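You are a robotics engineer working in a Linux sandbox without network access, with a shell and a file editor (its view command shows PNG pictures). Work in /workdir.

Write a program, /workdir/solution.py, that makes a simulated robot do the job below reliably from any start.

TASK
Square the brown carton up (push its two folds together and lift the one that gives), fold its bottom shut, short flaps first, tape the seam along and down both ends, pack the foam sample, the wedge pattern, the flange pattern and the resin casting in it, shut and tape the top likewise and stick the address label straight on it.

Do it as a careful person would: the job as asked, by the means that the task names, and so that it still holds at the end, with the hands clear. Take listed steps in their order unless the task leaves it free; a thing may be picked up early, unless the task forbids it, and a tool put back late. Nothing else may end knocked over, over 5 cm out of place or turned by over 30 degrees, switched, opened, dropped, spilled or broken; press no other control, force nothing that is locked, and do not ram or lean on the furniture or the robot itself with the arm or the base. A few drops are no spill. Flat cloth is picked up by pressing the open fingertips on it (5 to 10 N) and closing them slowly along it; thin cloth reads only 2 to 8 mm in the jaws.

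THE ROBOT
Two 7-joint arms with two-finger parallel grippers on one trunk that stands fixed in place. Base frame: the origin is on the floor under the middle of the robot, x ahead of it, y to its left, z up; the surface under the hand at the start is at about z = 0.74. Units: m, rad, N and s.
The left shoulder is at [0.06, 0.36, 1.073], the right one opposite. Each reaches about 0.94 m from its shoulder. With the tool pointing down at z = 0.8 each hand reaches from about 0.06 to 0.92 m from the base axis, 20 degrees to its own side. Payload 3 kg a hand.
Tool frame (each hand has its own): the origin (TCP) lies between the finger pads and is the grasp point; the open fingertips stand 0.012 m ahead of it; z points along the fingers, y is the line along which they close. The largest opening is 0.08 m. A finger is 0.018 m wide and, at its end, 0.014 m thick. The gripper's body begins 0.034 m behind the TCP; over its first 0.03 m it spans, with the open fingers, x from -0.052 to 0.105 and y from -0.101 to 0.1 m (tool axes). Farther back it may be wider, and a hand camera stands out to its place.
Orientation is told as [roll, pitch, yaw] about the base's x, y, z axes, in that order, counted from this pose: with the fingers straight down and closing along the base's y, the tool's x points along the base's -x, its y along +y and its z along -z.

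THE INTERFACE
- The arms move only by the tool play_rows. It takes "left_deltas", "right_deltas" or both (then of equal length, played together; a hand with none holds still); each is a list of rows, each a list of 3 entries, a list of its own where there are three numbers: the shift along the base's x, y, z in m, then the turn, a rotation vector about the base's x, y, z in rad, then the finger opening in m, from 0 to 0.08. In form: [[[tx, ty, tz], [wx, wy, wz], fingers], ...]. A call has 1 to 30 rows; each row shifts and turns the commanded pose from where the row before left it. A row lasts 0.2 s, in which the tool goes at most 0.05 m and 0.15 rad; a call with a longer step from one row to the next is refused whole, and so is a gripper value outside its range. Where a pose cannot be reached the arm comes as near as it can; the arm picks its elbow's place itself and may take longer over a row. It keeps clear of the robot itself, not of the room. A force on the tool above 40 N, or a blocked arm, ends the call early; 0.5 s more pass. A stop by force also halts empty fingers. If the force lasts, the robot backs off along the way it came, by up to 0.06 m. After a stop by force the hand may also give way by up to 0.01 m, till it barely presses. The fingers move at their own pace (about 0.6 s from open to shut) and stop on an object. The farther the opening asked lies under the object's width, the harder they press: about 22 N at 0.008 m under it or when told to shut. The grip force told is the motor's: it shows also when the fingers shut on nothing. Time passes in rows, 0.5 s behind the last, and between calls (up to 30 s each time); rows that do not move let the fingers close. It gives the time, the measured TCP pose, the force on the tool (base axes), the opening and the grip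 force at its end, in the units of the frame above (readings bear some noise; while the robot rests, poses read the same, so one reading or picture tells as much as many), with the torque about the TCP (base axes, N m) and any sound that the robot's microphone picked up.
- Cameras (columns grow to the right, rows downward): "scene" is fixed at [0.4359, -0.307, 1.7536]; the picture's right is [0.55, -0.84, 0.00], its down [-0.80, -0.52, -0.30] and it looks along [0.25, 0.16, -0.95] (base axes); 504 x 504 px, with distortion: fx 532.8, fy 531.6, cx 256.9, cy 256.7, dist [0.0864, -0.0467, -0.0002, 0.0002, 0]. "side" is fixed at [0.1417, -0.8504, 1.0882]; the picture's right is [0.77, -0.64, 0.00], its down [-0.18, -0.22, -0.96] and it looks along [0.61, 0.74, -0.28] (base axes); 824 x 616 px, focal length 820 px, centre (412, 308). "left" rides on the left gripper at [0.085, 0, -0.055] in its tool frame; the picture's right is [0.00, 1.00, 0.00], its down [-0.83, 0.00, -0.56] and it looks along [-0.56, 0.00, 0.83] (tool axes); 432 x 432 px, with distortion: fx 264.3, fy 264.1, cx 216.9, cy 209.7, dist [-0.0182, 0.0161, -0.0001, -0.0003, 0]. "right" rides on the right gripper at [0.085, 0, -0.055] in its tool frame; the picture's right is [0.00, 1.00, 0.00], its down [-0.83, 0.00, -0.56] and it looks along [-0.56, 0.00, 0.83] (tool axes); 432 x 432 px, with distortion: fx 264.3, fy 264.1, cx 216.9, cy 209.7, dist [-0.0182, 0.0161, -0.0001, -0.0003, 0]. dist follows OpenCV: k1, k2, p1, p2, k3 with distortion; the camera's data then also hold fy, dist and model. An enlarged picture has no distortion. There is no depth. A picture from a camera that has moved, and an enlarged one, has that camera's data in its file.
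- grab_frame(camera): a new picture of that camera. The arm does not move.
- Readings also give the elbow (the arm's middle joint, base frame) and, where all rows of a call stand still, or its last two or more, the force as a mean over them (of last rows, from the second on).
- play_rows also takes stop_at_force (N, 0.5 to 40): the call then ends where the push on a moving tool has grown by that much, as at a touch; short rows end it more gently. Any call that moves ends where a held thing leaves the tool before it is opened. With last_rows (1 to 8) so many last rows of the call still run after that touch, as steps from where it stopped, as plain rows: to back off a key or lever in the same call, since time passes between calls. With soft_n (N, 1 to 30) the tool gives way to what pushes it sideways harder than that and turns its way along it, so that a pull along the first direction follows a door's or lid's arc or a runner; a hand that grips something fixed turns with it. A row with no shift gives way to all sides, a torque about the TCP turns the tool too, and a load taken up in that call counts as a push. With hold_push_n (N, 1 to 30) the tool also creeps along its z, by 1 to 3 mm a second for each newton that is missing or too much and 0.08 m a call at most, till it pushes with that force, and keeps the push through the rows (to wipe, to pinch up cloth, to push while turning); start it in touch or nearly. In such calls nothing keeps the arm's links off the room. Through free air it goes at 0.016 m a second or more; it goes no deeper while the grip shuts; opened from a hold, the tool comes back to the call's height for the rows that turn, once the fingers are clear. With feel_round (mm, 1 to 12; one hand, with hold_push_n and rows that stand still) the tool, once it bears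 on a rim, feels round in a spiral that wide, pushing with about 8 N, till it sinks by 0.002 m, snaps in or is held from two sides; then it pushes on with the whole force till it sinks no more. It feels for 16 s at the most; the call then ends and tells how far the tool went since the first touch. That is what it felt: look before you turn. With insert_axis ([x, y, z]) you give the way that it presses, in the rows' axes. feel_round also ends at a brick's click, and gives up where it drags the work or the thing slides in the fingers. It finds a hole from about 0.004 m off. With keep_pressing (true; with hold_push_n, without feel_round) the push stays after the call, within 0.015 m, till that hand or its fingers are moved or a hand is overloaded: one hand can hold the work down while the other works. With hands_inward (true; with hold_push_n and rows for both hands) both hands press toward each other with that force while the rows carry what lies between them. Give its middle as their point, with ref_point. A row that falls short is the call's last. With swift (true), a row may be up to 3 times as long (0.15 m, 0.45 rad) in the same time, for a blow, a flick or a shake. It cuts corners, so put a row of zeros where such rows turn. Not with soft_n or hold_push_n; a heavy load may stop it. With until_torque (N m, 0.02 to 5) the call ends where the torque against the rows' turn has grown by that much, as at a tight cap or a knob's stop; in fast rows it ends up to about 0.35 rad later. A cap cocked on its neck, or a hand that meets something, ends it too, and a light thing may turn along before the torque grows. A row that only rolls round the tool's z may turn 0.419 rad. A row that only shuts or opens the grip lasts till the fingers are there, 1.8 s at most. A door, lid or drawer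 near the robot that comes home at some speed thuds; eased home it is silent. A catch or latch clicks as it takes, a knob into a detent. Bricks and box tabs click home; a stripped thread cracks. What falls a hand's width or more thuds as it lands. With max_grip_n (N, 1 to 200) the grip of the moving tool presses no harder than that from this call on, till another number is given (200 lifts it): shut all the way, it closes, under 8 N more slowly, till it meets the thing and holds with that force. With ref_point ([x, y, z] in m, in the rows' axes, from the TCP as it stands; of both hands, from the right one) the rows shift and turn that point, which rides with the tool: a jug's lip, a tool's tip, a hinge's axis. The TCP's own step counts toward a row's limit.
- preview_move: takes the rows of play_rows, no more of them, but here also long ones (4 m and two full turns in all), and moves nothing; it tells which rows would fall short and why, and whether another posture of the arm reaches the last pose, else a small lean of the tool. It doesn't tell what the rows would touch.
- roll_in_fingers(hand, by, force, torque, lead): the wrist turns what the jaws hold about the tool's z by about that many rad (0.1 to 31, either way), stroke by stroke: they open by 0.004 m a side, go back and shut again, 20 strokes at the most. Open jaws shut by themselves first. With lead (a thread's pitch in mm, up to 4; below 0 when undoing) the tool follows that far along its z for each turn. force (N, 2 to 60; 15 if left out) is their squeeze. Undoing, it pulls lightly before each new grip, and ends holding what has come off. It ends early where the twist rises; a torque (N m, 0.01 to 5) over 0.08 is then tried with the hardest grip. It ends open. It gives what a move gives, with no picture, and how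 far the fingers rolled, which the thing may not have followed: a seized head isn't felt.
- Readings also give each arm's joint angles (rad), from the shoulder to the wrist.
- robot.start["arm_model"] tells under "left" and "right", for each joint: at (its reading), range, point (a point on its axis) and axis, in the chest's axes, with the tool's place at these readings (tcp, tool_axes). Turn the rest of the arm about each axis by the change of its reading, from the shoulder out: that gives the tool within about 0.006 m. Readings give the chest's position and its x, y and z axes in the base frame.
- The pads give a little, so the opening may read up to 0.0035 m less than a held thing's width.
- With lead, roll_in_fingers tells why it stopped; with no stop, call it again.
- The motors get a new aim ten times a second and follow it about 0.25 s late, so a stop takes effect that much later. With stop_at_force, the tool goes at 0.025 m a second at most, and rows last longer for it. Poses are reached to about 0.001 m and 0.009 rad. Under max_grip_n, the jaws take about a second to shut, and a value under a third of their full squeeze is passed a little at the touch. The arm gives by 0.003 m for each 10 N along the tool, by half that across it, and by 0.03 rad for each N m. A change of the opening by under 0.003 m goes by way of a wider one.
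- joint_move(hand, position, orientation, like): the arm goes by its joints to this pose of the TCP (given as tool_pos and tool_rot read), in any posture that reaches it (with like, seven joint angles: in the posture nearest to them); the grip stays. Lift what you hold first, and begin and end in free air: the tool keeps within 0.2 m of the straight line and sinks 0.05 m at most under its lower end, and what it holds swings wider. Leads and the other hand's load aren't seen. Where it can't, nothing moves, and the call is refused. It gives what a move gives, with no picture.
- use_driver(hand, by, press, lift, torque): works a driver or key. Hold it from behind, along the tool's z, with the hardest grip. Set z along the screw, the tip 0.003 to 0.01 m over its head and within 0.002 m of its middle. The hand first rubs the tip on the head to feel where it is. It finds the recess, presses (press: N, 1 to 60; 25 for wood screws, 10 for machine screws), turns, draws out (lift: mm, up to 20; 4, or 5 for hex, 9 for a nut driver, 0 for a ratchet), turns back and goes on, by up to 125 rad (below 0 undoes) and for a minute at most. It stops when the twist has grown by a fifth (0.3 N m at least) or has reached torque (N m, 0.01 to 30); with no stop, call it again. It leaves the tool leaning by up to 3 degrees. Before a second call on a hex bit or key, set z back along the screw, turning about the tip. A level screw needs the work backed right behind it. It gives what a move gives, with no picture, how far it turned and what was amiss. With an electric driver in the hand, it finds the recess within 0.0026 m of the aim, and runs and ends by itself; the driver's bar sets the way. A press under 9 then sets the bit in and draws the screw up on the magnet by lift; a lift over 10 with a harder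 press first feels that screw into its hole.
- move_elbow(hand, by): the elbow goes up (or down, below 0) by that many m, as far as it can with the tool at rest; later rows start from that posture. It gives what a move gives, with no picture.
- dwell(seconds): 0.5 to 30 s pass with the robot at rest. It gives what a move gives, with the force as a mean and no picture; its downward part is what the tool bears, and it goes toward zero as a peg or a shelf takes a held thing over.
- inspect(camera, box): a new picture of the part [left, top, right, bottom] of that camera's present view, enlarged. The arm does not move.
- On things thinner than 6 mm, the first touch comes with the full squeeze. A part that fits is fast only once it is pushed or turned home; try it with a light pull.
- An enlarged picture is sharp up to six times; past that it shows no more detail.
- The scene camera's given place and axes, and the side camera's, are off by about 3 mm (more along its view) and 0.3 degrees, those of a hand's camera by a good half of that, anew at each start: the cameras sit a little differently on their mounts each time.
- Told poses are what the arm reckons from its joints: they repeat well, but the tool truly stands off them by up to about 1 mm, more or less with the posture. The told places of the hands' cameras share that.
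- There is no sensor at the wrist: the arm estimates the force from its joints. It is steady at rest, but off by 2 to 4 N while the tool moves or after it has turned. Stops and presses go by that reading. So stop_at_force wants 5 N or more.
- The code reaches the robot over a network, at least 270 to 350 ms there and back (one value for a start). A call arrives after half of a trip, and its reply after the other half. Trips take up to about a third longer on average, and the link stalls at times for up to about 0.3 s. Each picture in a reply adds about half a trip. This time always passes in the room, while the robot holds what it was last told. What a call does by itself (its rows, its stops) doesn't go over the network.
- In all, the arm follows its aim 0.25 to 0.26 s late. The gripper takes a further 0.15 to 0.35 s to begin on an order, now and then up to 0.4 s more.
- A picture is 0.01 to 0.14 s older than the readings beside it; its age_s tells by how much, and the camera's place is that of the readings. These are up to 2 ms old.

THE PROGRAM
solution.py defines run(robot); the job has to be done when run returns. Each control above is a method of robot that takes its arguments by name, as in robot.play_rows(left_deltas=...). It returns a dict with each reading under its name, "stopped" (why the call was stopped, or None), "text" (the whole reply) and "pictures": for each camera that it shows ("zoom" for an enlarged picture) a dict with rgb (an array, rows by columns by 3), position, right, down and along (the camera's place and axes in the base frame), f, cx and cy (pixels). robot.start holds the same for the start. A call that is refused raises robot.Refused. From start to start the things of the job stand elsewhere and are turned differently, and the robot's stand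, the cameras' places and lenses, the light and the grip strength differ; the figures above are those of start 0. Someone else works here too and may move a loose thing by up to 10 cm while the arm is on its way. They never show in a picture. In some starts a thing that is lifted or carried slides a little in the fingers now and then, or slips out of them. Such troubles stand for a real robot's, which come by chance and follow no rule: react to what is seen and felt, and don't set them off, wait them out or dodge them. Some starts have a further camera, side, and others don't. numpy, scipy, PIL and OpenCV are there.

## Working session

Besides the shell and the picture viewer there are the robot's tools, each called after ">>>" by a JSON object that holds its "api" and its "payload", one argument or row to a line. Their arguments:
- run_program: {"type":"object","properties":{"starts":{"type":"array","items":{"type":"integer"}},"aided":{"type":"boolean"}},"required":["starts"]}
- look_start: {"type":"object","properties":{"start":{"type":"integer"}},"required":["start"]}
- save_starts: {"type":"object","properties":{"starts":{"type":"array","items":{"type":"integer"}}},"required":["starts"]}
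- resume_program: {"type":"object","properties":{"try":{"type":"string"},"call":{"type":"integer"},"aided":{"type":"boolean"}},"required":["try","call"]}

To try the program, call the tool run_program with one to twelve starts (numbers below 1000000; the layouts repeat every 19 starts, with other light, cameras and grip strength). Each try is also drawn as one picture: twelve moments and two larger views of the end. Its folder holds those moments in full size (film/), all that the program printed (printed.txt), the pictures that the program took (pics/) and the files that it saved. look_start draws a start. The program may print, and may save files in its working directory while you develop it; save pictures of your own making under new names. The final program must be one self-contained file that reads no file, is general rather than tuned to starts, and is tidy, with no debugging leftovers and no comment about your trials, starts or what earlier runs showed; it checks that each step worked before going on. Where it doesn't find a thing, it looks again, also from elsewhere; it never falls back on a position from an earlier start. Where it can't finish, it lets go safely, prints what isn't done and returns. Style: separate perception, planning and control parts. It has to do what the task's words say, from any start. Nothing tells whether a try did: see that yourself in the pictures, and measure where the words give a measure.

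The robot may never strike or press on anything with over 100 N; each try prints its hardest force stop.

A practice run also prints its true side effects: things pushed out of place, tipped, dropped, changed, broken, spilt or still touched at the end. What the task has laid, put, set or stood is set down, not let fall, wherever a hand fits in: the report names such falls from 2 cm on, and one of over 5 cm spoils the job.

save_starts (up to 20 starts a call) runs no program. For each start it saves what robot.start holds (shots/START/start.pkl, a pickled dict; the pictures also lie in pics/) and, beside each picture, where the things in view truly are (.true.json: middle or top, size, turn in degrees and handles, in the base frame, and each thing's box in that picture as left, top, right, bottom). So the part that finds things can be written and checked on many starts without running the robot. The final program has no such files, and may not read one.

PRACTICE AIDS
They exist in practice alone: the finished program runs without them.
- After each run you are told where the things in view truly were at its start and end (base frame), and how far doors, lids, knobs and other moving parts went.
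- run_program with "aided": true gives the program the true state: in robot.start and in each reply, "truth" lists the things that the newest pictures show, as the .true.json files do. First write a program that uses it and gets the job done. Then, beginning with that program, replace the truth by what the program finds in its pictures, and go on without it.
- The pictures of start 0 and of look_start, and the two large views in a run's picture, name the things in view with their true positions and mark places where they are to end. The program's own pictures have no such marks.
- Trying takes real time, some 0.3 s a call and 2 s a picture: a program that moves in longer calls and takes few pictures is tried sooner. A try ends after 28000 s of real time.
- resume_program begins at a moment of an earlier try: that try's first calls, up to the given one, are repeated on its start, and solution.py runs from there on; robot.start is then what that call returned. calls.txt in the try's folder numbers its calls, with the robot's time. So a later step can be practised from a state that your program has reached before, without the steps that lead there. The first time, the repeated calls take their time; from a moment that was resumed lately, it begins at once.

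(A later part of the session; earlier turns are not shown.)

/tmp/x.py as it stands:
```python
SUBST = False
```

```bash
cd /workdir && sed -n 68,242p src/3_planning.py; cat dev/hook.py; cat build.sh; cat dev/tapestat.py; cat sm.sh
```

```text
    return all(stretch(hand, Pose(start.p + share * (goal.p - start.p), way(share))) < REACH + 0.002
               for share in (0.15, 0.3, 0.5, 0.7, 0.85))


def least_lean(hand, place, pose_for, leans):
    """The first of the leans at which the hand reaches its pose, else the last."""
    return next((lean for lean in leans if stretch(hand, pose_for(lean).at(place)) < REACH), leans[-1])


def tipped(toward, lean, camera=None):
    """Fingers leaning from straight down toward a side; the camera trails unless given."""
    return frame(toward * sin(lean) - Z * cos(lean), -toward if camera is None else camera)


def fingertip(point, R, grip, edge=(-0.009, 0, 0.012)):
    """The pose that puts this edge of the fingertips at the point."""
    return Pose(point - R @ edge, R, grip)


def looking(target, azimuth, elevation, distance):
    """The pose from which a hand's camera looks at the target."""
    direction = heading(azimuth) * cos(elevation) - Z * sin(elevation)
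    R = spin(Z, azimuth) @ spin(Y, elevation + CAMERA_TILT - 90) @ DOWN
    return Pose(target - direction * distance - R @ CAMERA, R)


LEFT_ASIDE = looking(vec(0.55, 0.4, TABLE), 0, 72, 0.5)


def survey_poses(x):
    """Base frame: both cameras looking down on the table at this distance from the robot."""
    return tuple(looking(vec(x, y, TABLE), 0, 72, 0.53).jaws(0.08) for y in (0.12, -0.44))


def carton_view_poses(place, height):
    """Base frame: each camera sees its own end of the carton and the near wall."""
    target = place.to_base(Z * height)
    yaw = np.clip(place.yaw, -115, -85)
    return tuple(looking(target, yaw + turn, 50, 0.44).jaws(0.08) for turn in (38, 142))


def inside_view_poses(place):
    """Base frame: the left camera over the open carton, and the right one well aside."""
    return (Pose(vec(0, -0.03, 0.35), tipped(Y, 16, Y), 0.08).at(place),
            looking(place.to_base(Z * 0.08), place.yaw + 165, 45, 0.56))


def drag_stroke(start, end, radius, skew):
    """Base frame: both hands press on the flat carton and slide it from start to end."""
    angle = skew - 90 - start.toward(end, 0.5).yaw
    span = min(radius / max(abs(cos(angle)), 0.01), 0.105 / max(abs(sin(angle)), 0.01))

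    def pressing(hand):
        inward = heading(angle) * SIDES[hand]
        point = X * FLAT_MIDDLE - inward * span
        point[2] = 0.0045 + 0.0056 * np.clip((point[0] + LENGTH / 2) / WIDTH, 0, 1)

        def pose_for(lean):
            return fingertip(point, tipped(inward, lean), 0.0, (0.009, 0, 0.012))

        return pose_for(max(least_lean(hand, place, lambda lean: pose_for(lean).up(0.05),
                                       (6, 10, 14, 18, 22)) for place in (start, end)))

    pair = tuple(map(pressing, HANDS))
    stroke = at(start, [raised(pair, 0.13), raised(pair, 0.05), slow(raised(pair, 0.006), 4),
                        slow(pair, 3)])
    return stroke + glide(pair, start, end, 0.012) + at(end, [slow(pair, 2), slow(raised(pair, 0.01), 2), raised(pair, 0.1)])


def squaring_strokes(start=2.0, tip=0.0045, firm=0.0065):
    """Squeeze the folds together and lift the right one, then bend the walls past square.

    The right fingers bear down on their fold by firm, so that the carton does not slide.
    """
    def stop(lean, squeeze):
        point = vec(squeeze - LENGTH / 2, 0, 0.001 + 0.018 * sin(lean))
        return fingertip(point, tipped(X, lean), 0.05)

    def fold(angle, squeeze=0.0, press=0.0):
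        point = vec(LENGTH / 2 + WIDTH * cos(angle) - squeeze, 0, tip + WIDTH * sin(angle) - press)
        return fingertip(point, tipped(-X, 15, -Y), 0.018, (0, -0.009, 0.012))

    def press(angle):
        return np.interp(angle, (30, 60, 80, 105, 130), (0, firm / 2, firm, firm, firm / 2))

    def lifting(angle):
        return (stop(np.interp(angle, (25, 55), (5, 25)),
                     np.interp(angle, (10, 30, 50, 70, 90), (0.009, 0.004, 0.002, -0.002, -0.016))),
                fold(angle, np.interp(angle, (10, 30, 70, 90), (0.009, 0.004, 0.001, 0)), press(angle)))

    apart = stop(5, -0.011), fold(start, -0.011)
    angles = [a for a in (3, 4, 6, 8, 11, 14, 17, 20, *range(25, 91, 5)) if a > start]
    lift = [raised(apart, 0.045), slow(raised(apart, 0.01), 4), slow(apart, 3),
            slow((stop(5, 0), fold(start)), 2), slow(lifting(start), 3)] + list(map(lifting, angles))
    aside = lift[-1][0]
    bend = alone("left", aside.shifted(vec(-0.03, 0, 0.01)), aside.shifted(vec(-0.12, 0, 0.14)))
    bend += alone("right", *[fold(a, 0, press(a)) for a in np.linspace(94, 132, 9)],
                  *[fold(a, 0, press(a) * (a > 75)) for a in np.linspace(132, 68, 13)],
                  fold(64).shifted(vec(0.004, 0, 0.008)).slow(3),
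                  fold(64).shifted(vec(0.03, 0, 0.03)).slow(3))
    return [raised(apart, 0.13)], lift, bend


class Turn(NamedTuple):
    """A turn of the carton about its length, clamped between the hands by its end walls."""
    before: float                # heights of its middle
    after: float
    grip: tuple                  # from its middle, away from the robot and up
    roll: float                  # of the hands at first, away from the robot
    sweep: float


STAND_UP = Turn(SIDE, STILTS, (-0.012, 0.012), -45, 90)
SHIFT = Turn(STILTS, STILTS, (0.0, 0.0), 0, 0)
LAY_DOWN = Turn(STILTS, SIDE, (0.0, 0.015), 55, -90)
SET_UPRIGHT = Turn(SIDE, SHUT + 0.001, (0.012, 0.02), 58, -90)


def carrying_strokes(turn):
    """Taking hold, turning on the spot and letting go."""
    def clamp(share, gap, lift=0.0, rows=1):
        angle = turn.sweep * share
        height = turn.before * cos(angle) + turn.after * abs(sin(angle)) + lift
        point = Z * height + spin(X, -angle) @ vec(0, *turn.grip)
        return tuple(fingertip(point - side * X * (END + gap),
                               spin(X, -turn.roll - angle) @ tipped(side * X, 50), 0.05).slow(rows)
                     for side in (1, -1))

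    take = [clamp(0, 0.06, 0.14), clamp(0, 0.05, 0.05), clamp(0, 0.045, 0, 3), clamp(0, 0.025, 0, 2),
            clamp(0, -0.004, 0, 7), clamp(0, -0.004, 0.015, 2)]
    roll = [clamp(share, -0.004, 0.015) for share in np.linspace(0, 1, 13 if turn.sweep else 1)]
    leave = [clamp(1, -0.004, 0.015), clamp(1, -0.004, -0.0005, 3), clamp(1, -0.004, -0.0005, 2),
             clamp(1, 0.006, 0, 3), clamp(1, 0.04, 0.02), clamp(1, 0.06, 0.14)]
    return take, roll, leave


def glide(pair, start, end, step=0.02):
    """Base frame: the hands ride with the carton from start to end."""
    steps = int(max(start.distance(end), abs(wrap(end.yaw - start.yaw)) / 250) / step) + 1
    return [at(start.toward(end, (k + 1) / steps), [pair])[0] for k in range(steps)]


def carrying_stroke(turn, start, pivot, end):
    """Base frame: the whole way, with the turn made at the pivot."""
    take, roll, leave = carrying_strokes(turn)
    return (at(start, take) + glide(roll[0], start, pivot) + at(pivot, roll[1:])
            + glide(roll[-1], pivot, end) + at(end, leave[1:]))


def pressing_on_top(top, fold=90):
    """Each hand with one finger on either long flap."""
    radius = 0.066
    return tuple(fingertip(vec(-side * 0.09, 0, top + radius * cos(fold)), tipped(side * X, 33),
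                           2 * (SIDE - radius * sin(fold)), (0.009, 0, 0.012)) for side in (1, -1))


def pressing_down(top):
    """The fingers close in step with the long flaps, so that they don't rub and shift the carton."""
    first = pressing_on_top(top, 42)
    return [raised(first, 0.08), raised(first, 0.02)] + [slow(pressing_on_top(top, fold), 2) for fold in range(42, 91, 12)]


def sliding_stroke(start, end, middle, flaps):
    """Base frame: the standing carton is slid by pressing on its folded top, or else by its near flap."""
    if min(flaps[2:]) > 25:
        down = pressing_down(middle + SHUT)
        pressed = raised(down[-1], -0.003)
        take, leave = at(start, down + [pressed]), [pressed] + down[::-1]
        pressed = slow(pressed, 1)
    else:
        along = Z * cos(flaps[2]) + Y * sin(flaps[2])
        pose = Pose(vec(0, CARD / 2 - SIDE, middle + LONG_HINGE) + along * 0.068, frame(-along, X), 0.06)
        pressed = None, pose.jaws(0.0)
        take = alone("left", LEFT_ASIDE) + at(start, alone(
            "right", pose.up(0.09), pose.shifted(along * 0.035).slow(2), pose.slow(3), pressed[1].slow(5)))


# ---------------- development hook ----------------
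import sys, os, json, pickle, time, traceback
np.set_printoptions(precision=3, suppress=True, linewidth=200)
_LOG = open("log.txt", "a", buffering=1)
_D = {"calls": 0, "truth": {}, "time": 0.0, "pic": 0}
STOP_AT = 99
SUBST = True


def log(*a):
    print("[%d %.0f]" % (_D["calls"], _D["time"]), *a, file=_LOG)


def where():
    f = sys._getframe(); n = []
    while f:
        if f.f_code.co_name not in ("run", "attempt", "<lambda>", "play", "move", "try_play", "call", "_play", "where", "_see", "send", "wrapped", "_attempt") and isinstance(f.f_locals.get("self"), (Job, Arms)):
            n.append(f.f_code.co_name)
        f = f.f_back
    return "/".join(n[::-1])


def mm(v):
    return ",".join("%.0f" % (1000 * x) for x in v)


def pl(p):
    return "None" if p is None else "%.0f,%.0f,%.1f" % (p[0] * 1000, p[1] * 1000, p[2])


class Spy:
    def __init__(self, robot):
        self.r = robot; self.Refused = robot.Refused; self.start = robot.start; self.take(robot.start)

    def take(self, reply):
        _D["time"] = reply.get("time", _D["time"])
        for t in reply.get("truth") or []:
            _D["truth"][t["name"]] = dict(t, seen=_D["calls"])

    def __getattr__(self, name):
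        def call(**kw):
            try:
                reply = getattr(self.r, name)(**kw)
            except self.Refused as e:
                log("REFUSED", name, str(e)[:200]); raise
            _D["calls"] += 1
            self.take(reply)
            tc = true_carton()
            if tc and _D.get("tc") and (tc[0].distance(_D["tc"]) > 0.006 or abs(wrap(tc[0].yaw - _D["tc"].yaw, 180)) > 2.5) and not re.search("carry|square_up|see_flaps$|bring_shut_carton$", where()):
                log("MOVED", where(), pl(_D["tc"]), "->", pl(tc[0]))
                _D["tc"] = None
            if tc and (not _D.get("tc") or re.search("carry|square_up|see_flaps$|bring_shut_carton$", where())):
                _D["tc"] = tc[0]
            if name == "preview_move":
                log("PREVIEW", reply["text"][:300].replace("\n", " | "))
            if name == "move_elbow":
                log("ELBOW", np.round(reply["left_elbow"], 2))
            if name == "grab_frame":
                _D["pic"] += 1
            if name == "joint_move":
                log("JM", where(), kw["hand"], mm(kw["position"]), np.round(reply[kw["hand"] + "_joint angles"], 1), reply["stopped"])
            if name == "play_rows":
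                s = ""
                for h in HANDS:
                    if h + "_deltas" in kw:
                        s += " %s%s F%s w%.0f q%s g%.0f" % (h[0], mm(reply[h + "_tool_pos"]), ",".join("%.0f" % x for x in reply[h + "_ft_force"]), 1000 * reply[h + "_gripper_width"], ",".join("%.1f" % x for x in reply[h + "_joint angles"]), reply[h + "_grip_force"])
                        n = len(kw[h + "_deltas"])
                heard = re.findall(r"heard:(.*)", reply["text"])
                short = re.findall(r"[^\n]*short by[^\n]*", reply["text"])
                if short:
                    open("short.txt", "a").write(reply["text"] + "\n")
                    short = [re.sub(r"hand out of reach.*?\(", "", short[0])]
                log(" ", where(), n, s, *heard, *(["STOP", reply["stopped"]] if reply["stopped"] else []), *(["SHORT", short[0][:200]] if short else []))
            return reply
        return call


def true_carton():
    T = _D["truth"]
    if "brown carton" not in T or "brown carton inside" not in T:
        return None
    walls = sorted([t for n, t in T.items() if n.endswith(" wall")], key=lambda t: -t["seen"])
    if not walls:
        return None
    F = vec(*T["brown carton"]["centre"]); up = -unit(walls[0]["axis"]); a = heading(T["brown carton"]["yaw"])
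    a = unit(a - up * (a @ up)); w = np.cross(a, up)
    th = walls[0]["now"] if "back" not in walls[0]["name"] else 180 - walls[0]["now"]
    if th < 78 and w[2] > 0.9:
        return Place(F[0], F[1], T["brown carton"]["yaw"]), 0.0, th, None
    if w @ (vec(*T["brown carton inside"]["top"]) - F) < 0:
        a, w = -a, -w
    c = F + w * (0.00175 + 0.08 * sin(th)) + a * 0.08 * cos(th)
    place = Place(c[0], c[1], wrap(bearing(a) + 90, 180) - 90)
    flaps = [np.nan] * 4
    for n, t in T.items():
        if n.endswith("flap") and t["pivot"][2] > c[2] + 0.03 and abs(up[2]) > 0.9 and t["seen"] > _D["calls"] - 3:
            q = place.to_local(t["pivot"])
            flaps[int(q[0] > 0) if abs(q[0]) > 0.06 else 2 + int(q[1] > 0)] = t["now"]
    return place, c[2] - TABLE, th, vec(*flaps)


def true_place(name):
    t = _D["truth"].get(name)
    if t is None or t["seen"] < _D["calls"] - 6:
        return None
    if "gun" in name:
        return Place(*t["handles"][0][:2], t["yaw"])
    return Place(*t["centre"][:2], t["yaw"] + 90 * ("label" in name))


def diff(a, b, period=360):
    return "-" if a is None or b is None else "d%.1f,%.1f,%.1f" % (1000 * (a.x - b.x), 1000 * (a.y - b.y), wrap(a.yaw - b.yaw, period))


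_see_carton = Job.see_carton


def _see(self, height, *stages):
    t0 = time.process_time()
    try:
        r = _see_carton(self, height, *stages)
    except Trouble:
        tc = true_carton(); log("SEE FAIL", tc and (pl(tc[0]), tc[1:])); raise
    tc = true_carton()
    log("SEE", where(), pl(self.carton), "stage", r[0], np.round(r[1]), "score %.2f" % _D.get("score", 0), *((diff(self.carton, tc[0]), "h%.0f a%.0f" % (1000 * tc[1], tc[2]), tc[3] if tc[3] is None else np.round(tc[3])) if tc else ()), "cpu%.1f" % (time.process_time() - t0))
    return r


Job.see_carton = _see


def watch(name, show):
    fn = globals()[name]

    def wrapped(*a, **k):
        t0 = time.process_time()
        r = fn(*a, **k)
        try:
            out = show(r, *a, **k)
            if isinstance(out, list):
                log("SUBST", name); r = out[1]; out = out[0]
            if out is not None:
                log(name.upper(), out, "cpu%.1f" % (time.process_time() - t0))
        except Exception:
            log("hook error", name, traceback.format_exc()[-300:])
        return r
    globals()[name] = wrapped


def s_place(true_name):
    def show(r, *a, **k):
        t = true_place(true_name); text = pl(r) + " " + diff(r, t)
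        if SUBST and t and (r is None or r.distance(t) > 0.02 or abs(wrap(r.yaw - t.yaw)) > 10):
            return [text + " true " + pl(t), t]
        return text
    return show


def s_gun(r, *a, **k):
    return "%s %s %s" % (pl(r and r.place), diff(r and r.place, true_place("red tape gun")), r and "side %d %.2f" % (r.state, r.score))


def s_item(r, views, item, near=None, area=None):
    name = [n for n in ITEMS if ITEMS[n].colour == item.colour][0]; t = true_place(name)
    return "%s %s %s %s" % (name.split()[0], pl(r and r.place), diff(r and r.place, t, 360 if "wedge" in name else 180), r and round(r.score, 2))


def s_flat(r, *a, **k):
    t = true_carton()
    return "%s %s %s" % (pl(r and r.place), diff(r and r.place, t and t[0]), r and round(r.score, 2))


def s_locate(r, views, colour, *a, **k):
    if colour == "card" and r:
        _D["score"] = r.score if _D.get("score_at") != _D["calls"] else max(r.score, _D["score"]); _D["score_at"] = _D["calls"]


def s_handle(r, view, tool, *a, **k):
    t = _D["truth"].get("red tape gun"); s = "None" if r is None else "%.1f %s" % (r[0], mm(r[1:]))
    if t and t["seen"] >= _D["calls"] - 1:
        d = tool.R.T @ (vec(*t["centre"]) - vec(*t["handles"][0]))
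        s += " true slip %.1f handle at %s" % (np.degrees(np.arctan2(d[2], -d[0])), mm(tool.R.T @ (vec(*t["handles"][0]) - tool.p)))
    return s


def s_label(r, view, tool):
    t = _D["truth"].get("address label")
    if r is None:
        return "None"
    return "middle %s yaw %.1f" % (mm(tool.carry(r.p)), bearing(tool.R @ r.R[:, 0])) + (" true %s %s" % (mm(t["centre"]), t["yaw"] + 90) if t else "")


def plain(x):
    if isinstance(x, tuple) and hasattr(x, "_fields"):
        return {"@": type(x).__name__, "v": [plain(v) for v in x]}
    if isinstance(x, dict):
        return {k: plain(v) for k, v in x.items()}
    if isinstance(x, (list, tuple)):
        return type(x)(plain(v) for v in x)
    return x


def rich(x):
    if isinstance(x, dict) and "@" in x:
        r = globals()[x["@"]](*[rich(v) for v in x["v"]])
        if x["@"] == "Item":
            return next((i for i in ITEMS.values() if i.colour == r.colour and np.allclose(i.hi, r.hi)), r)
        return r
    if isinstance(x, dict):
        return {k: rich(v) for k, v in x.items()}
    if isinstance(x, (list, tuple)):
        return type(x)(rich(v) for v in x)
    return x


def things_line():
    tc = true_carton(); out = []
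    for n in ITEMS:
        t = _D["truth"].get(n)
        if t and tc:
            out.append("%s %s y%.0f t%.0f" % (n[:2], mm(tc[0].to_local(t["centre"])), wrap(t["yaw"] - tc[0].yaw), t["tilt"]))
    return " | ".join(out)


def run(robot):
    for name, show in dict(find_gun=s_gun, find_gun_on_edge=s_gun, plan_gun_flip=lambda r, *a: pl(r[0]), plan_pull=lambda r, *a: r[0] + mm(r[1][3].p) + " " + mm(r[1][4].p), find_label=s_place("address label"), find_item=s_item, find_flat_carton=s_flat, locate=s_locate,
                           handle_seen=s_handle, label_seen=s_label, gun_seen=lambda r, *a: str(r), tape_cover=lambda r, *a: str(np.round(r, 3)),
                           find_table=lambda r, *a: mm(r[:2]) + " " + pl(r[2]), packed_span=lambda r, *a: str(r and mm(r)) + " " + things_line(), find_stuck_label=lambda r, *a: str(r), find_posture=lambda r, *a: r[0] + " " + pl(r[1]),
                           plan_layout=lambda r, *a: " ".join(map(pl, r[:3])) + " " + str(r[3]), plan_parking=lambda r, *a: pl(r), plan_drag=lambda r, *a: pl(r[0]), plan_gun_shift=lambda r, *a: pl(r[0]), shows_carton=lambda r, *a: None if r else "False", plan_labelling=lambda r, *a: pl(r)).items():
        if name in globals():
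            watch(name, show)
    spy = Spy(robot); job = Job(spy); first = 0
    number = int(re.search(r"start(\d+)", os.getcwd()).group(1))
    if robot.start["time"] > 0:
        path = json.load(open("/workdir/dev/resume.json"))[str(number)]
        state = rich(pickle.load(open(path, "rb"))); first = state.pop("step"); _D["calls"] = state.pop("calls"); job.arms.aim = state.pop("aim")
        job.__dict__.update(state)
    steps = job.steps(); names = [n for n, _ in steps]
    job.steps = lambda: steps[first:STOP_AT]
    _attempt_ = job.attempt; _let_go = job.let_go

    def _attempt(name, step):
        k = names.index(name); log("STEP", k, name)
        pickle.dump(plain(dict({a: v for a, v in job.__dict__.items() if a != "arms" and not callable(v)}, step=k, calls=_D["calls"], aim=job.arms.aim)), open("ck%d.pkl" % k, "wb"))
        return _attempt_(name, step)

    def let_go():
        log("TROUBLE", str(sys.exc_info()[1])[:200])
        for cam in ("side", "scene"):
            try:
                spy.grab_frame(camera=cam)
            except robot.Refused:
                pass
        _let_go()
    job.attempt, job.let_go = _attempt, let_go
    try:
        if "main" in globals():
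            main(job, number)
        else:
            job.run()
        if STOP_AT < len(steps):
            _attempt(names[STOP_AT], lambda: None)
    except Exception:
        log("CRASH", traceback.format_exc()[-700:])
    log("END", things_line())
#!/bin/bash
# build.sh [dev [extra.py]]
cd /workdir
cat src/1_geometry.py src/2_perception.py src/2b_finders.py src/3_planning.py src/3b_layout.py src/4_control.py src/5_job.py > /tmp/core.py
if [ "$1" = dev ]; then cat /tmp/core.py dev/hook.py $2 > solution.py; elif [ "$1" = final ]; then cp /tmp/core.py solution.py; fi
python3 -m py_compile /tmp/core.py solution.py
import sys,glob,re,os
for d in sorted(sum([glob.glob(f'/workdir/runs/{p}_*') for p in sys.argv[1:]],[])):
    L=open(d+'/log.txt').read().splitlines(); cur=None; see=None
    for l in L:
        if ' SEE ' in l and 'FAIL' not in l: see=l
        if 'GUN_SEEN' in l: cur={'see':see,'rows':[],'short':0,'slip':last}
        if 'HANDLE_SEEN' in l:
            last=' '.join(l.split()[3:5])
            if cur is not None: cur['after']=last+' at'+l.split('handle at')[-1].split()[0] if 'handle at' in l else last
        if cur is not None:
            if 'SHORT' in l: cur['short']+=1
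            m=re.search(r'lay_tape (\d+) .*r(\d+,-?\d+,\d+) F(\S+) w(\d+) q(\S+)',l)
            if m: cur['rows'].append((int(m[1]),m[3],m[4],l.count('rip'),m[5]))
            if 'TAPE_COVER' in l:
                p0=cur['see'].split()[4]; p1=see.split()[4]; h=re.search(r' h(\d+)',see)
                dn=[r for r in cur['rows'] if r[0]==14]; al=[r for r in cur['rows'] if r[0]==29]
                print(os.path.basename(d)[4:],h and h[1],p0,'>',p1,'w',' '.join(r[2] for r in cur['rows']),'al',al and al[0][1],'dn',dn and dn[0][1],dn and dn[0][4][:4],'sh',cur['short'],cur['slip'],'>',cur.get('after'),re.search(r'\[[^\]]*\] cpu',l)[0][:-4]); cur=None
#!/bin/bash
# sm.sh run_prefix [pattern] : summary lines of logs
for d in /workdir/runs/$1*; do echo "== $(basename $d): $(grep STEP $d/log.txt | tail -1) / $(tail -1 $d/log.txt | cut -c1-12)"; grep -E "${2:-TROUBLE|CRASH|Error|SUBST|REFUSED|FAIL}" $d/log.txt | cut -c1-${3:-170} | head -${4:-6}; done
```

```bash
cd /workdir && python3 dev/tapestat.py 055 057; grep -n "def handle_seen" -A75 src/2b_finders.py
```

```text
start40 129 565,-140,-105.5 > 563,-151,-105.7 w 22 24 24 22 22 22 al -1,3,-6 dn -1,2,-9 0.4, sh 0 -0.0 2,-3 > 0.2 2,-4 at55,-0,1 [1.   0.   0.04]
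start40 129 566,-136,-106.4 > 562,-148,-106.0 w 22 24 24 22 22 22 al -4,1,-9 dn -2,1,-8 0.5, sh 0 0.6 1,-2 > -0.3 1,-3 at53,0,-1 [1.    0.024 0.04 ]
start40 129 565,-135,-106.7 > 562,-148,-106.2 w 22 24 24 22 22 22 al -2,-0,-8 dn -4,-1,-8 0.5, sh 0 -0.1 2,-3 > -0.7 2,-4 at53,-0,-1 [1.   0.04 0.04]
start40 50 571,-142,-106.4 > 570,-141,-105.7 w 22 25 25 23 27 22 al -3,3,-1 dn -5,-1,-1 -1.7 sh 0 0.2 1,-3 > 0.1 2,-4 at47,0,0 [1.   0.   0.04]
start40 50 570,-141,-105.6 > 569,-151,-104.8 w 22 25 25 22 22 22 al -0,2,-7 dn -2,2,-9 0.4, sh 0 -0.0 0,-3 > 0.5 1,-4 at53,-0,0 [1.   0.04 0.04]
start41 129 578,-129,-107.5 > 578,-131,-106.7 w 22 22 22 22 22 22 al -1,-2,-5 dn -0,0,-5 0.8, sh 0 0.6 3,-2 > -0.4 3,-1 at60,0,-1 [1.   0.04 0.04]
start41 50 591,-125,-107.0 > 592,-129,-105.4 w 22 22 22 22 22 22 al -3,1,-6 dn -2,2,-6 0.5, sh 0 0.6 2,-2 > None [1.   0.04 0.04]
start42 129 578,-128,-106.0 > 574,-142,-105.0 w 22 22 26 26 22 22 22 al 2,-0,-1 dn 4,-4,-4 0.8, sh 0 -1.0 2,-1 > -1.5 2,-3 at54,-0,-1 [1.   0.04 0.04]
start42 50 579,-120,-107.3 > 577,-127,-106.7 w 22 24 24 23 23 22 al -0,-1,-3 dn 1,-1,-1 0.5, sh 0 -0.5 2,-1 > -2.3 3,-2 at54,-0,-0 [1.   0.04 0.02]
start43 129 580,-127,-107.5 > 581,-131,-106.4 w 22 22 22 22 22 22 al -4,1,-6 dn -3,1,-5 0.5, sh 0 0.7 4,-1 > 0.3 5,1 at58,0,0 [1.   0.04 0.04]
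start43 50 589,-127,-107.9 > 589,-146,-103.1 w 22 22 22 22 23 22 al -4,0,-7 dn -6,-5,-1 0.6, sh 0 0.8 4,-0 > 2.7 6,1 at55,-0,3 [1.   0.04 0.04]
start44 129 565,-143,-105.7 > 563,-146,-103.9 w 22 22 22 22 22 22 al -1,2,-6 dn -2,2,-7 0.4, sh 0 -0.5 1,-1 > 0.2 1,-2 at58,-1,-1 [1.   0.04 0.04]
start44 50 574,-138,-106.5 > 574,-140,-105.7 w 22 22 22 22 22 22 al -1,1,-8 dn -1,4,-8 -1.7 sh 0 0.3 1,-1 > 0.2 1,-2 at59,-1,-1 [1.   0.04 0.04]
start47 129 566,-117,-106.3 > 567,-120,-105.0 w 22 22 22 22 22 22 al -1,-1,2 dn -1,-0,-1 0.5, sh 0 0.2 3,-0 > 0.3 2,-1 at58,1,-1 [1.   0.04 0.04]
start47 50 574,-124,-106.8 > 576,-127,-105.6 w 22 22 22 22 22 22 al -1,4,-1 dn -5,1,1 0.5, sh 0 -0.2 3,-0 > -0.1 2,-1 at59,-0,-2 [1.   0.04 0.02]
start47 50 567,-121,-107.5 > 568,-124,-106.8 w 22 22 22 22 22 22 al 0,1,-2 dn -0,-1,-1 0.5, sh 0 -0.2 3,-0 > None [1.   0.04 0.04]
start48 129 613,-124,-107.5 > 614,-124,-107.1 w 22 22 22 22 22 22 22 22 22 22 22 al [] dn [] [] sh 8 -0.1 4,-1 > -1.0 3,-0 at58,-1,-3 [0.3  0.   0.04]
start48 129 614,-124,-107.1 > 615,-124,-107.1 w 22 22 22 22 al [] dn [] [] sh 2 0.0 4,-1 > -1.1 5,0 at59,0,-1 [0.3  0.   0.04]
start48 129 615,-124,-107.1 > 615,-124,-107.0 w 22 22 22 22 22 22 22 22 22 22 22 al [] dn [] [] sh 8 0.4 4,0 > -0.2 6,-0 at59,-1,0 [0.3  0.   0.04]
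start48 129 615,-124,-107.0 > 615,-124,-107.0 w 22 22 22 22 22 22 22 22 22 22 22 al [] dn [] [] sh 8 0.2 5,-0 > 0.0 5,-1 at59,-2,0 [0.3  0.   0.04]
start48 129 615,-124,-107.0 > 615,-124,-106.9 w 22 22 22 22 al [] dn [] [] sh 2 -0.4 4,-1 > -0.8 5,-0 at58,-0,-2 [0.3  0.   0.04]
start52 129 602,-120,-107.5 > 601,-125,-108.0 w 22 22 22 22 22 22 22 22 22 22 22 al 1,-1,-5 dn 2,-2,-5 0.8, sh 9 0.8 1,-2 > -0.4 1,-0 at60,1,-1 [1.   0.   0.04]
start52 129 601,-125,-108.0 > 597,-124,-107.7 w 22 22 22 22 al [] dn [] [] sh 1 0.4 2,-1 > -0.0 2,-1 at60,-0,-0 [1.   0.   0.04]
start52 129 597,-124,-107.7 > 597,-124,-107.6 w 22 22 22 22 al [] dn [] [] sh 1 0.2 1,-1 > -0.9 2,-1 at58,-0,-1 [1.   0.   0.04]
start52 129 597,-124,-107.6 > 599,-124,-107.7 w 22 22 22 22 al [] dn [] [] sh 1 0.2 2,-1 > -0.4 2,1 at59,1,-1 [1.   0.   0.04]
start52 129 599,-124,-107.7 > 599,-126,-106.1 w 22 22 22 22 22 22 22 22 22 22 al 3,-4,-3 dn 2,-3,-3 1.0, sh 8 -0.0 1,-1 > -0.5 2,-0 at59,0,-1 [1.   0.04 0.04]
start52 50 611,-122,-107.3 > 611,-124,-105.5 w 22 22 22 22 22 22 al 2,-6,-4 dn 3,-5,-5 0.8, sh 0 0.0 2,-1 > -0.6 2,-0 at58,1,-1 [1.   0.04 0.04]
start53 129 579,-121,-106.4 > 579,-123,-105.0 w 22 22 22 22 22 22 al -2,-1,-3 dn -3,-0,-2 0.5, sh 0 0.4 2,-0 > -0.1 3,-0 at58,-0,-1 [1.   0.04 0.04]
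start53 50 587,-119,-107.4 > 587,-120,-105.3 w 22 22 22 22 22 22 al 2,-1,-1 dn 3,-1,-2 -1.8 sh 0 0.6 3,0 > -0.3 5,-0 at57,1,0 [1.   0.04 0.04]
start54 129 607,-121,-107.5 > 607,-120,-107.3 w 22 22 22 22 22 22 22 22 22 22 22 al [] dn [] [] sh 8 0.6 3,0 > -0.2 5,-0 at61,0,0 [0.2  0.   0.04]
start54 129 607,-120,-107.3 > 607,-120,-107.3 w 22 22 22 22 al [] dn [] [] sh 1 0.6 2,0 > -0.0 4,0 at60,0,-0 [0.3  0.   0.04]
start54 129 607,-120,-107.3 > 607,-120,-107.2 w 22 22 22 22 al [] dn [] [] sh 1 -0.1 3,-0 > -0.7 4,-0 at60,-0,-1 [0.3  0.   0.04]
start54 129 607,-120,-107.2 > 607,-120,-107.1 w 22 22 22 22 al [] dn [] [] sh 1 0.9 2,1 > 0.3 3,1 at59,1,-0 [0.3  0.   0.04]
start54 129 607,-120,-107.1 > 608,-119,-106.9 w 22 22 22 22 22 22 22 22 22 22 22 al [] dn [] [] sh 8 0.4 3,0 > -0.2 5,0 at58,-0,0 [0.3  0.   0.04]
start55 129 567,-135,-106.3 > 566,-137,-104.5 w 22 22 22 22 22 22 al -2,5,-2 dn -3,2,-1 0.4, sh 0 0.7 0,-1 > -0.7 2,-2 at61,-1,-1 [1.    0.036 0.04 ]
start55 50 573,-143,-105.7 > 575,-147,-104.3 w 22 22 22 22 22 22 al -4,2,-1 dn -2,0,-3 0.5, sh 0 0.2 2,-0 > -0.7 2,-2 at59,-0,-1 [1.   0.04 0.04]
start56 129 580,-116,-105.7 > 579,-119,-103.6 w 22 22 22 22 22 22 al -1,-2,-4 dn 0,-1,-5 0.6, sh 0 0.5 2,-1 > -0.2 3,-1 at57,1,-0 [1.   0.04 0.04]
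start56 50 587,-120,-105.4 > 586,-125,-104.1 w 22 25 25 22 22 22 al -1,-1,-6 dn -0,-2,-5 -1.8 sh 0 0.2 2,-1 > -1.0 2,-1 at54,-0,-2 [1.   0.04 0.04]
start40 129 565,-140,-105.4 > 560,-153,-105.4 w  al [] dn [] [] sh 0 0.2 2,-3 > 0.5 2,-4 at53,-0,1 [1.   0.04 0.04]
172:def handle_seen(view, tool, guess=(0, 0, 0)):
173-    """Slip, depth and side shift of the gun's handle, as the holding hand's camera sees them."""
174-    front = block((-0.036, *GUN_HANDLE.min(0)[1:]), (0.04, *GUN_HANDLE.max(0)[1:]))
175-
176-    def model(values):
177-        return [tool.carry(gun_hold(values[0], 0, values[1], values[2]).carry(front))]
178-
179-    guesses = [(guess[0] + slip, *guess[1:]) for slip in (0, -6, 6, -12, 12, -18, 18)]
180-    best = best_fit([view], "red", model, guesses, (10, 0.004, 0.003), 0.45,
181-                    reaches=(10, 7, 4, 3, 2, 2), spacing=2.5)
182-    return best and best.values
183-
184-
185-def gun_seen(view, tool, slip, deeper):
186-    """How far the gun has slid along its handle, as the other hand's camera sees it."""
187-    def model(values):
188-        hold = gun_hold(*values)
189-        return [tool.carry(hold.carry(part)) for part in (GUN_HANDLE, GUN_ROLL)]
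190-
191-    best = best_fit([view], "gun", model, [(slip, 0, deeper, 0)], (1, 0.01, 0.002, 0.003), 0.3,
192-                    spacing=3.0)
193-    return best and best.values
194-
195-
196-def label_seen(view, tool):
197-    """The label's pose in the frame of the tool that holds it."""
198-    def model(values):
199-        return [tool.carry(label_hold(*values).carry(LABEL))]
200-
201-    guesses = [(12, turn, 0, 0) for turn in (0, -10, 10, -20, 20)]
202-    best = best_fit([view], "pale", model, guesses, (6, 10, 0.006, 0.006), 0.4, spacing=3.0)
203-    return best and label_hold(*best.values)
204-
205-
206-def find_stuck_label(views, place, near):
207-    """The label on the shut carton, in the carton's frame."""
208-    def model(values):
209-        return [place.to_base(LABEL @ spin(Z, values[2]).T + vec(*values[:2], 2 * SHUT))]
210-
211-    guesses = [(near[0] + dx, near[1], turn) for dx in (0, -0.015, 0.015) for turn in (0, -12, 12)]
212-    best = best_fit(views, "pale", model, guesses, PLACE_SPREAD, 0.5, spacing=3.0)
213-    return best and best.values
214-
215-
216-def tape_tint(view, place, line):
217-    """How the colour beside a line in the seam's plane differs from that of the bare card farther out."""
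218-    def colour(*offsets):
219-        points = place.to_base(line[:, None] + Y * vec(*offsets)[:, None])
220-        return np.median(np.log(view.read(view.rgb, view.project(points)) + 2), axis=1)
221-
222-    bare = colour(-0.055, -0.048, -0.041, 0.041, 0.048, 0.055)
223-    return np.stack([colour(-0.012, -0.009, -0.006), colour(0.006, 0.009, 0.012)]) - bare
224-
225-
226-def tape_cover(views, place, top):
227-    """The share of the seam under tape, and the lengths of the left and the right tail."""
228-    depths = np.arange(0.008, 0.041, 0.004)
229-    seam, tails = [], []
230-    for view, side in zip(views, (-1, 1)):
231-        tint = tape_tint(view, place, np.array([(side * x, 0, top) for x in np.arange(0.005, 0.105, 0.01)]))
232-        seam.append((tint[..., 0] - tint[..., 2]).min(0) > 0.3)
233-        tint = tape_tint(view, place, np.array([(side * END, 0, top - depth) for depth in depths]))
234-        tail = np.linalg.norm(tint, axis=-1).min(0) > 0.14
235-        tails.append(depths[tail].max() if tail[:3].sum() >= 2 else 0.0)
236-    return np.mean(seam), *tails
237-
238-
239-def find_posture(views, near):
240-    """How the carton with its taped bottom rests, and where.  The postures differ little in outline."""
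241-    def place_of(posture):
242-        found = locate(views, "card", *rigid(POSTURES[posture]), near, around(near, 0.07), near.yaw + vec(-5, 0, 5))
243-        return found and found.place
244-
245-    place = place_of("bottom up")
246-    if place:
247-        if tape_cover(views, place, STILTS + SHUT)[0] > 0.5:
```

```bash
cd /workdir && grep -n "def gun_grasp" -A12 src/3b_layout.py; grep -n "def find_gun" -A22 src/2b_finders.py | head -70; grep -h "FIND_GUN " runs/055*/log.txt | cut -c1-90 | head -50
```

```text
184:def gun_grasp(gun):
185-    return Pose(gun.origin, gun.axes, 0.05).holding(gun_hold())
186-
187-
188-def gun_room(gun, boxes):
189-    return hand_room("right", gun_grasp(gun), boxes)
190-
191-
192-def hoisting_room(gun, boxes, turns=(180, 0)):
193-    """The clearance and spare reach for hoisting the gun, with the hand at the best of these turns."""
194-    def room(pose):
195-        spare = REACH + 0.006 - stretch("right", pose)
196-        return min(clearance(pose.carry(hand_skin()), boxes), spare) if wrist_allows("right", pose) else -1.0
123:def find_gun(views, area, sides=(1,)):
124-    """The gun, known by its red handle and hub.  Its state is 1, or -1 where it lies with its plate up."""
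125-    finds = []
126-    for side in sides:
127-        hub = GUN_HUB if side > 0 else GUN_HUB[GUN_HUB[:, 1] > 0.035] * (1, -1, 1)
128-        marks = [("red", inner_points([GUN_HANDLE], 30)), ("red", inner_points([hub], 24))]
129-        for guess in search(views, marks, area, range(-180, 180, 8), 0.008, keep=4):
130-            best = fit(views, "red", placed([GUN_HANDLE, hub]), guess, PLACE_SPREAD, spacing=3.0)
131-            place = Place(*best.values[:2], wrap(best.values[2]))
132-            signs = [evidence(views, colour, place.to_base(points)).mean() for colour, points in marks]
133-            if best.score > 0.5 and best.count > 30 and min(signs) > 0.25:
134-                finds.append(Found(place, side, best.score + min(signs)))
135-    return max(finds, key=lambda found: found.score, default=None)
136-
137-
138:def find_gun_on_edge(views, area):
139-    """The gun where a fall has left it on its edge.  Its state is the side toward which its plate faces."""
140-    finds = []
141-    for side in (1, -1):
142-        handle, roll, hub = map(gun_on_edge(side).carry, (GUN_HANDLE, GUN_ROLL, GUN_HUB))
143-        marks = [("red", inner_points([handle], 30)), ("gun", inner_points([roll], 24))]
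144-        for guess in search(views, marks, area, range(-180, 180, 8), 0.008, keep=2):
145-            best = fit(views, "gun", placed([handle, roll]), guess, PLACE_SPREAD, spacing=3.0)
146-            place = Place(*best.values[:2], wrap(best.values[2]))
147-            signs = [evidence(views, colour, place.to_base(points)).mean()
148-                     for colour, points in marks + [("red", inner_points([hub], 24))]]
149-            if best.score > 0.4 and min(signs[:2]) > 0.4:
150-                finds.append(Found(place, side, best.score + 0.3 * signs[2]))
151-    return max(finds, key=lambda found: found.score, default=None)
152-
153-
154-def find_label(views, area, near=None):
155-    """The place of the label: its dark feeder is found first, and then which way the label lies on it."""
156-    rim = level_grid(np.arange(-0.025, 0.08, 0.015), (-0.05, 0.05), FEEDER_HEIGHT).reshape(-1, 3)
157-    rear = level_grid((0.07,), np.arange(-0.03, 0.031, 0.015), FEEDER_HEIGHT).reshape(-1, 3)
158-    paper = level_grid(np.arange(-0.05, 0.051, 0.02), (-0.031, 0.031), FEEDER_HEIGHT).reshape(-1, 3)
159-    guesses = [near] if near else []
160-    for place in search(views, [("dark", np.vstack([rim, rear])), ("pale", paper)], area,
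[6 5] FIND_GUN 562,-689,19.5 d-2.2,-5.6,0.5 side 1 1.75 cpu1.6
[81 219] FIND_GUN 562,-688,19.1 d-2.1,-5.1,0.1 side 1 1.80 cpu0.2
[122 329] FIND_GUN 563,-693,19.5 d-2.6,-4.8,0.5 side 1 1.76 cpu0.3
[163 439] FIND_GUN 564,-692,19.6 d-1.4,-4.8,0.6 side 1 1.81 cpu0.3
[303 814] FIND_GUN 565,-692,19.7 d-1.7,-4.7,-0.3 side 1 1.80 cpu0.2
[343 920] FIND_GUN 571,-690,19.5 d-1.2,-4.9,0.5 side 1 1.80 cpu0.2
[6 6] FIND_GUN 606,-690,10.2 - side 1 1.80 cpu1.5
[122 297] FIND_GUN 608,-691,10.1 d3.1,-1.6,0.1 side 1 1.91 cpu0.2
[293 738] FIND_GUN 607,-690,10.4 d0.6,-2.0,0.4 side 1 1.94 cpu0.2
[6 6] FIND_GUN 648,-664,20.2 d1.1,-5.1,0.2 side 1 1.75 cpu1.7
[81 203] FIND_GUN 646,-663,19.9 d-1.3,-3.6,-0.1 side 1 1.75 cpu0.2
[285 713] FIND_GUN 653,-665,20.0 d-0.1,-2.4,0.0 side 1 1.76 cpu0.2
[6 5] FIND_GUN 533,-730,2.1 - side 1 1.74 cpu1.7
[92 237] FIND_GUN 535,-731,2.4 d0.6,1.2,0.4 side 1 1.92 cpu0.2
[234 626] FIND_GUN 531,-729,2.0 d-0.7,0.1,-0.0 side 1 1.91 cpu0.2
[6 6] FIND_GUN 483,-670,10.4 d0.6,-0.9,0.4 side 1 1.74 cpu1.7
[110 282] FIND_GUN 482,-671,10.4 d-0.0,-1.7,0.4 side 1 1.84 cpu0.2
[125 309] FIND_GUN 567,-674,63.6 d-1.0,-1.5,-0.4 side 1 1.58 cpu0.2
[127 312] FIND_GUN 568,-674,63.9 d0.4,-0.5,-0.1 side 1 1.79 cpu0.2
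[269 694] FIND_GUN 484,-671,10.3 d0.5,-1.4,0.3 side 1 1.80 cpu0.2
[286 730] FIND_GUN None - None cpu0.2
[288 733] FIND_GUN 408,-571,79.9 d0.3,-0.9,-0.1 side -1 1.28 cpu1.6
[290 738] FIND_GUN 408,-572,80.3 d0.5,-1.8,0.3 side -1 1.30 cpu0.2
[297 776] FIND_GUN 606,-556,119.0 d-0.1,1.5,0.0 side 1 1.95 cpu0.2
[6 6] FIND_GUN 506,-688,9.8 - side 1 1.76 cpu1.7
[82 219] FIND_GUN 506,-690,10.1 d0.9,-1.4,0.1 side 1 1.86 cpu0.2
[232 624] FIND_GUN 506,-688,9.8 d0.4,-1.3,-0.2 side 1 1.83 cpu0.2
[277 745] FIND_GUN 506,-688,9.8 d0.6,-1.1,-0.2 side 1 1.84 cpu0.2
[6 5] FIND_GUN 634,-702,3.8 - side 1 1.77 cpu1.5
[85 222] FIND_GUN 634,-704,4.0 d1.2,0.6,-0.0 side 1 1.88 cpu0.2
[120 306] FIND_GUN 634,-703,4.4 d1.4,0.3,0.4 side 1 1.88 cpu0.2
[149 384] FIND_GUN 635,-703,4.9 d1.3,0.8,-0.1 side 1 1.86 cpu0.3
[184 468] FIND_GUN 633,-703,4.1 d1.2,0.3,0.1 side 1 1.88 cpu0.2
[219 551] FIND_GUN 633,-703,4.3 d1.0,0.7,0.3 side 1 1.91 cpu0.2
[248 628] FIND_GUN 635,-703,4.1 d1.7,0.2,0.1 side 1 1.88 cpu0.2
[6 6] FIND_GUN 656,-688,9.7 - side 1 1.86 cpu1.7
[86 229] FIND_GUN 657,-689,10.0 d1.9,-0.4,-0.0 side 1 1.94 cpu0.2
[128 326] FIND_GUN 656,-688,9.9 d2.8,0.2,-0.1 side 1 1.94 cpu0.2
[156 400] FIND_GUN 655,-689,10.1 d0.8,0.1,0.1 side 1 1.90 cpu0.3
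[184 474] FIND_GUN 657,-689,9.8 d2.3,0.5,-0.2 side 1 1.95 cpu0.3
[212 548] FIND_GUN 656,-688,9.7 d2.1,0.3,-0.3 side 1 1.94 cpu0.2
[353 912] FIND_GUN 657,-688,9.8 d1.0,-0.5,-0.2 side 1 1.92 cpu0.2
[6 6] FIND_GUN 519,-631,-3.1 d-0.9,4.7,-0.1 side 1 1.88 cpu1.5
[98 269] FIND_GUN 520,-634,-3.1 d0.4,1.7,-0.1 side 1 1.94 cpu0.2
[239 649] FIND_GUN 518,-629,-3.0 d-0.1,1.5,0.0 side 1 1.93 cpu0.2
[6 6] FIND_GUN 661,-712,13.2 - side 1 1.79 cpu1.6
[92 218] FIND_GUN 662,-714,13.3 d2.0,-0.4,0.3 side 1 1.87 cpu0.2
[127 299] FIND_GUN 660,-713,13.6 d1.6,0.5,0.6 side 1 1.88 cpu0.2
[155 373] FIND_GUN 660,-712,13.7 d1.8,0.7,0.7 side 1 1.88 cpu0.3
[183 450] FIND_GUN 660,-713,14.0 d2.3,0.1,0.0 side 1 1.89 cpu0.2
```

```bash
cd /workdir && ./build.sh dev /tmp/x.py && grep -E "lay_tape|GUN_SEEN|HANDLE_SEEN" runs/055_start40/log.txt | cut -c1-210 | head -22; grep -E "lay_tape|GUN_SEEN|HANDLE_SEEN" runs/055_start44/log.txt | cut -c1-210 | head -20
```

```text
[85 226] HANDLE_SEEN -0.5 3,-4 true slip 0.0 handle at 55,0,0 cpu0.0
[87 236]   tape/lay_tape 30  r509,-399,1070 F-3,3,-7 w22 q-0.4,-0.5,0.5,2.8,-2.0,0.8,-0.4
[88 237]   tape/lay_tape 4  r496,-387,1084 F-3,3,-10 w22 q-0.3,-0.6,0.3,2.9,-2.7,0.8,0.1
[89 237] HANDLE_SEEN -0.0 2,-3 true slip 0.2 handle at 55,0,0 cpu0.0
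[90 237] GUN_SEEN [-0.012  0.002 -0.    -0.   ] cpu0.0
[91 243]   tape/lay_tape 22  l590,-55,933 F0,1,9 w36 q1.1,0.6,-0.6,1.8,1.1,1.0,-1.9
[92 248]   tape/lay_tape 18  r501,-373,1046 F-4,0,-10 w22 q-0.2,-0.4,0.3,2.9,-2.7,1.0,0.4  rip
[93 255]   tape/lay_tape 30  l676,159,1124 F-0,0,0 w0 q0.7,0.5,-0.7,1.3,0.6,1.7,-2.7 r558,-169,1109 F-3,4,0 w24 q-0.2,-0.3,0.8,2.6,-2.1,1.0,-0.8  rip, rip
[94 257]   tape/lay_tape 5  l712,215,1175 F0,2,-1 w0 q0.5,0.6,-0.6,1.0,0.5,1.8,-3.4 r558,-169,1109 F-2,3,1 w24 q-0.2,-0.3,0.8,2.6,-2.1,1.0,-0.8
[95 263] MOVED tape/lay_tape 565,-135,-104.0 -> 561,-147,-106.0
[95 263]   tape/lay_tape 29  r644,141,988 F-1,3,-6 w22 q0.4,0.9,0.7,1.6,-2.2,1.6,-2.2  rip, rip, rip
[97 270]   tape/lay_tape 20  l626,-134,933 F-1,2,6 w0 q0.4,0.9,0.3,1.2,-0.0,1.2,-2.7
[98 274]   tape/lay_tape 14  r643,140,955 F-1,2,-9 w22 q0.4,1.0,0.7,1.6,-2.3,1.6,-2.2
[99 278]   tape/lay_tape/lift_left_hand 16  l713,216,1175 F-1,0,-2 w0 q-0.1,0.5,0.3,1.1,0.0,1.7,-3.2
[100 285]   tape/lay_tape 28  r511,-334,1159 F-4,4,-9 w22 q-0.3,-0.7,0.4,2.8,-2.5,0.6,-0.2  snap
[103 294] HANDLE_SEEN 0.2 2,-4 true slip -0.5 handle at 55,-0,1 cpu0.0
[126 337] HANDLE_SEEN 0.2 1,-4 true slip -0.2 handle at 54,0,0 cpu0.1
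[128 346]   tape/lay_tape 30  r506,-396,1070 F-4,1,-8 w22 q-0.3,-0.5,0.4,2.8,-1.9,0.8,-0.4
[129 348]   tape/lay_tape 4  r493,-384,1084 F-4,2,-9 w22 q-0.2,-0.6,0.3,2.9,-2.7,0.8,0.1
[130 348] HANDLE_SEEN 0.6 1,-2 true slip -0.2 handle at 55,1,-0 cpu0.1
[131 348] GUN_SEEN [ 0.177  0.003 -0.     0.   ] cpu0.0
[132 354]   tape/lay_tape 22  l592,-51,933 F-0,-0,7 w35 q0.2,0.5,0.4,1.8,0.5,0.7,-1.7
[114 289] HANDLE_SEEN 0.3 2,-2 true slip -0.3 handle at 59,-1,-0 cpu0.0
[116 296]   tape/lay_tape 30  r601,-523,948 F0,-3,0 w0 q-0.4,0.2,0.1,2.1,-0.0,0.8,-1.6 STOP stopped in row 14 (right hand): the held thing left the tool; the commanded pose is now the measured one
[131 319] HANDLE_SEEN -0.2 1,-2 true slip 0.3 handle at 57,-0,-1 cpu0.0
[134 333]   tape/lay_tape 30  r507,-402,1072 F0,-1,-6 w22 q-0.3,-0.5,0.5,2.8,-2.0,0.8,-0.4
[135 335]   tape/lay_tape 4  r494,-391,1086 F1,-3,-6 w22 q-0.3,-0.6,0.3,2.9,-2.7,0.8,0.1
[136 335] HANDLE_SEEN -0.5 1,-1 true slip 0.7 handle at 57,0,-1 cpu0.0
[137 335] GUN_SEEN [-0.953  0.002  0.002 -0.002] cpu0.0
[138 342]   tape/lay_tape 22  l590,-57,934 F-0,-1,10 w34 q0.5,0.5,0.0,1.8,0.8,0.8,-1.8
[139 346]   tape/lay_tape 18  r499,-376,1046 F-0,-6,-7 w22 q-0.2,-0.4,0.3,2.9,-2.7,1.0,0.4  rip, rip
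[140 353]   tape/lay_tape 30  l677,158,1124 F-0,-0,-2 w0 q0.2,0.4,-0.0,1.3,0.3,1.6,-2.6 r557,-172,1109 F0,-1,4 w22 q-0.2,-0.3,0.8,2.6,-2.1,1.0,-0.9  rip, rip
[141 355]   tape/lay_tape 5  l713,213,1175 F0,-1,-1 w0 q0.1,0.5,0.0,1.0,0.2,1.7,-3.2 r557,-172,1109 F1,-1,6 w22 q-0.2,-0.3,0.8,2.6,-2.1,1.0,-0.9
[142 361]   tape/lay_tape 29  r643,138,988 F-1,2,-6 w22 q0.4,0.9,0.7,1.6,-2.2,1.6,-2.2  rip, rip, rip
[144 368]   tape/lay_tape 20  l627,-136,933 F-1,1,7 w0 q0.5,0.9,0.3,1.2,-0.0,1.2,-2.7
[145 372]   tape/lay_tape 14  r643,136,953 F-2,2,-7 w22 q0.4,0.9,0.7,1.6,-2.2,1.6,-2.2  rip, rip
[146 376]   tape/lay_tape/lift_left_hand 16  l714,214,1175 F1,-1,-1 w0 q-0.0,0.5,0.3,1.0,0.1,1.7,-3.2
[147 382]   tape/lay_tape 28  r510,-337,1158 F1,-0,-6 w22 q-0.3,-0.7,0.4,2.8,-2.5,0.6,-0.2  snap
[150 391] HANDLE_SEEN 0.2 1,-2 true slip 0.6 handle at 58,-1,-1 cpu0.1
[273 701] HANDLE_SEEN 1.0 1,-2 true slip -0.3 handle at 57,-1,0 cpu0.0
[275 710]   tape/lay_tape 30  r525,-407,997 F0,1,-2 w0 q-0.6,-0.2,0.8,2.7,-1.8,0.8,-0.3  thud STOP stopped in row 30 (right hand): the held thing left the tool; the commanded pose is now the measured one
[301 784] HANDLE_SEEN 1.2 1,-1 true slip -0.3 handle at 59,-0,0 cpu0.0
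```

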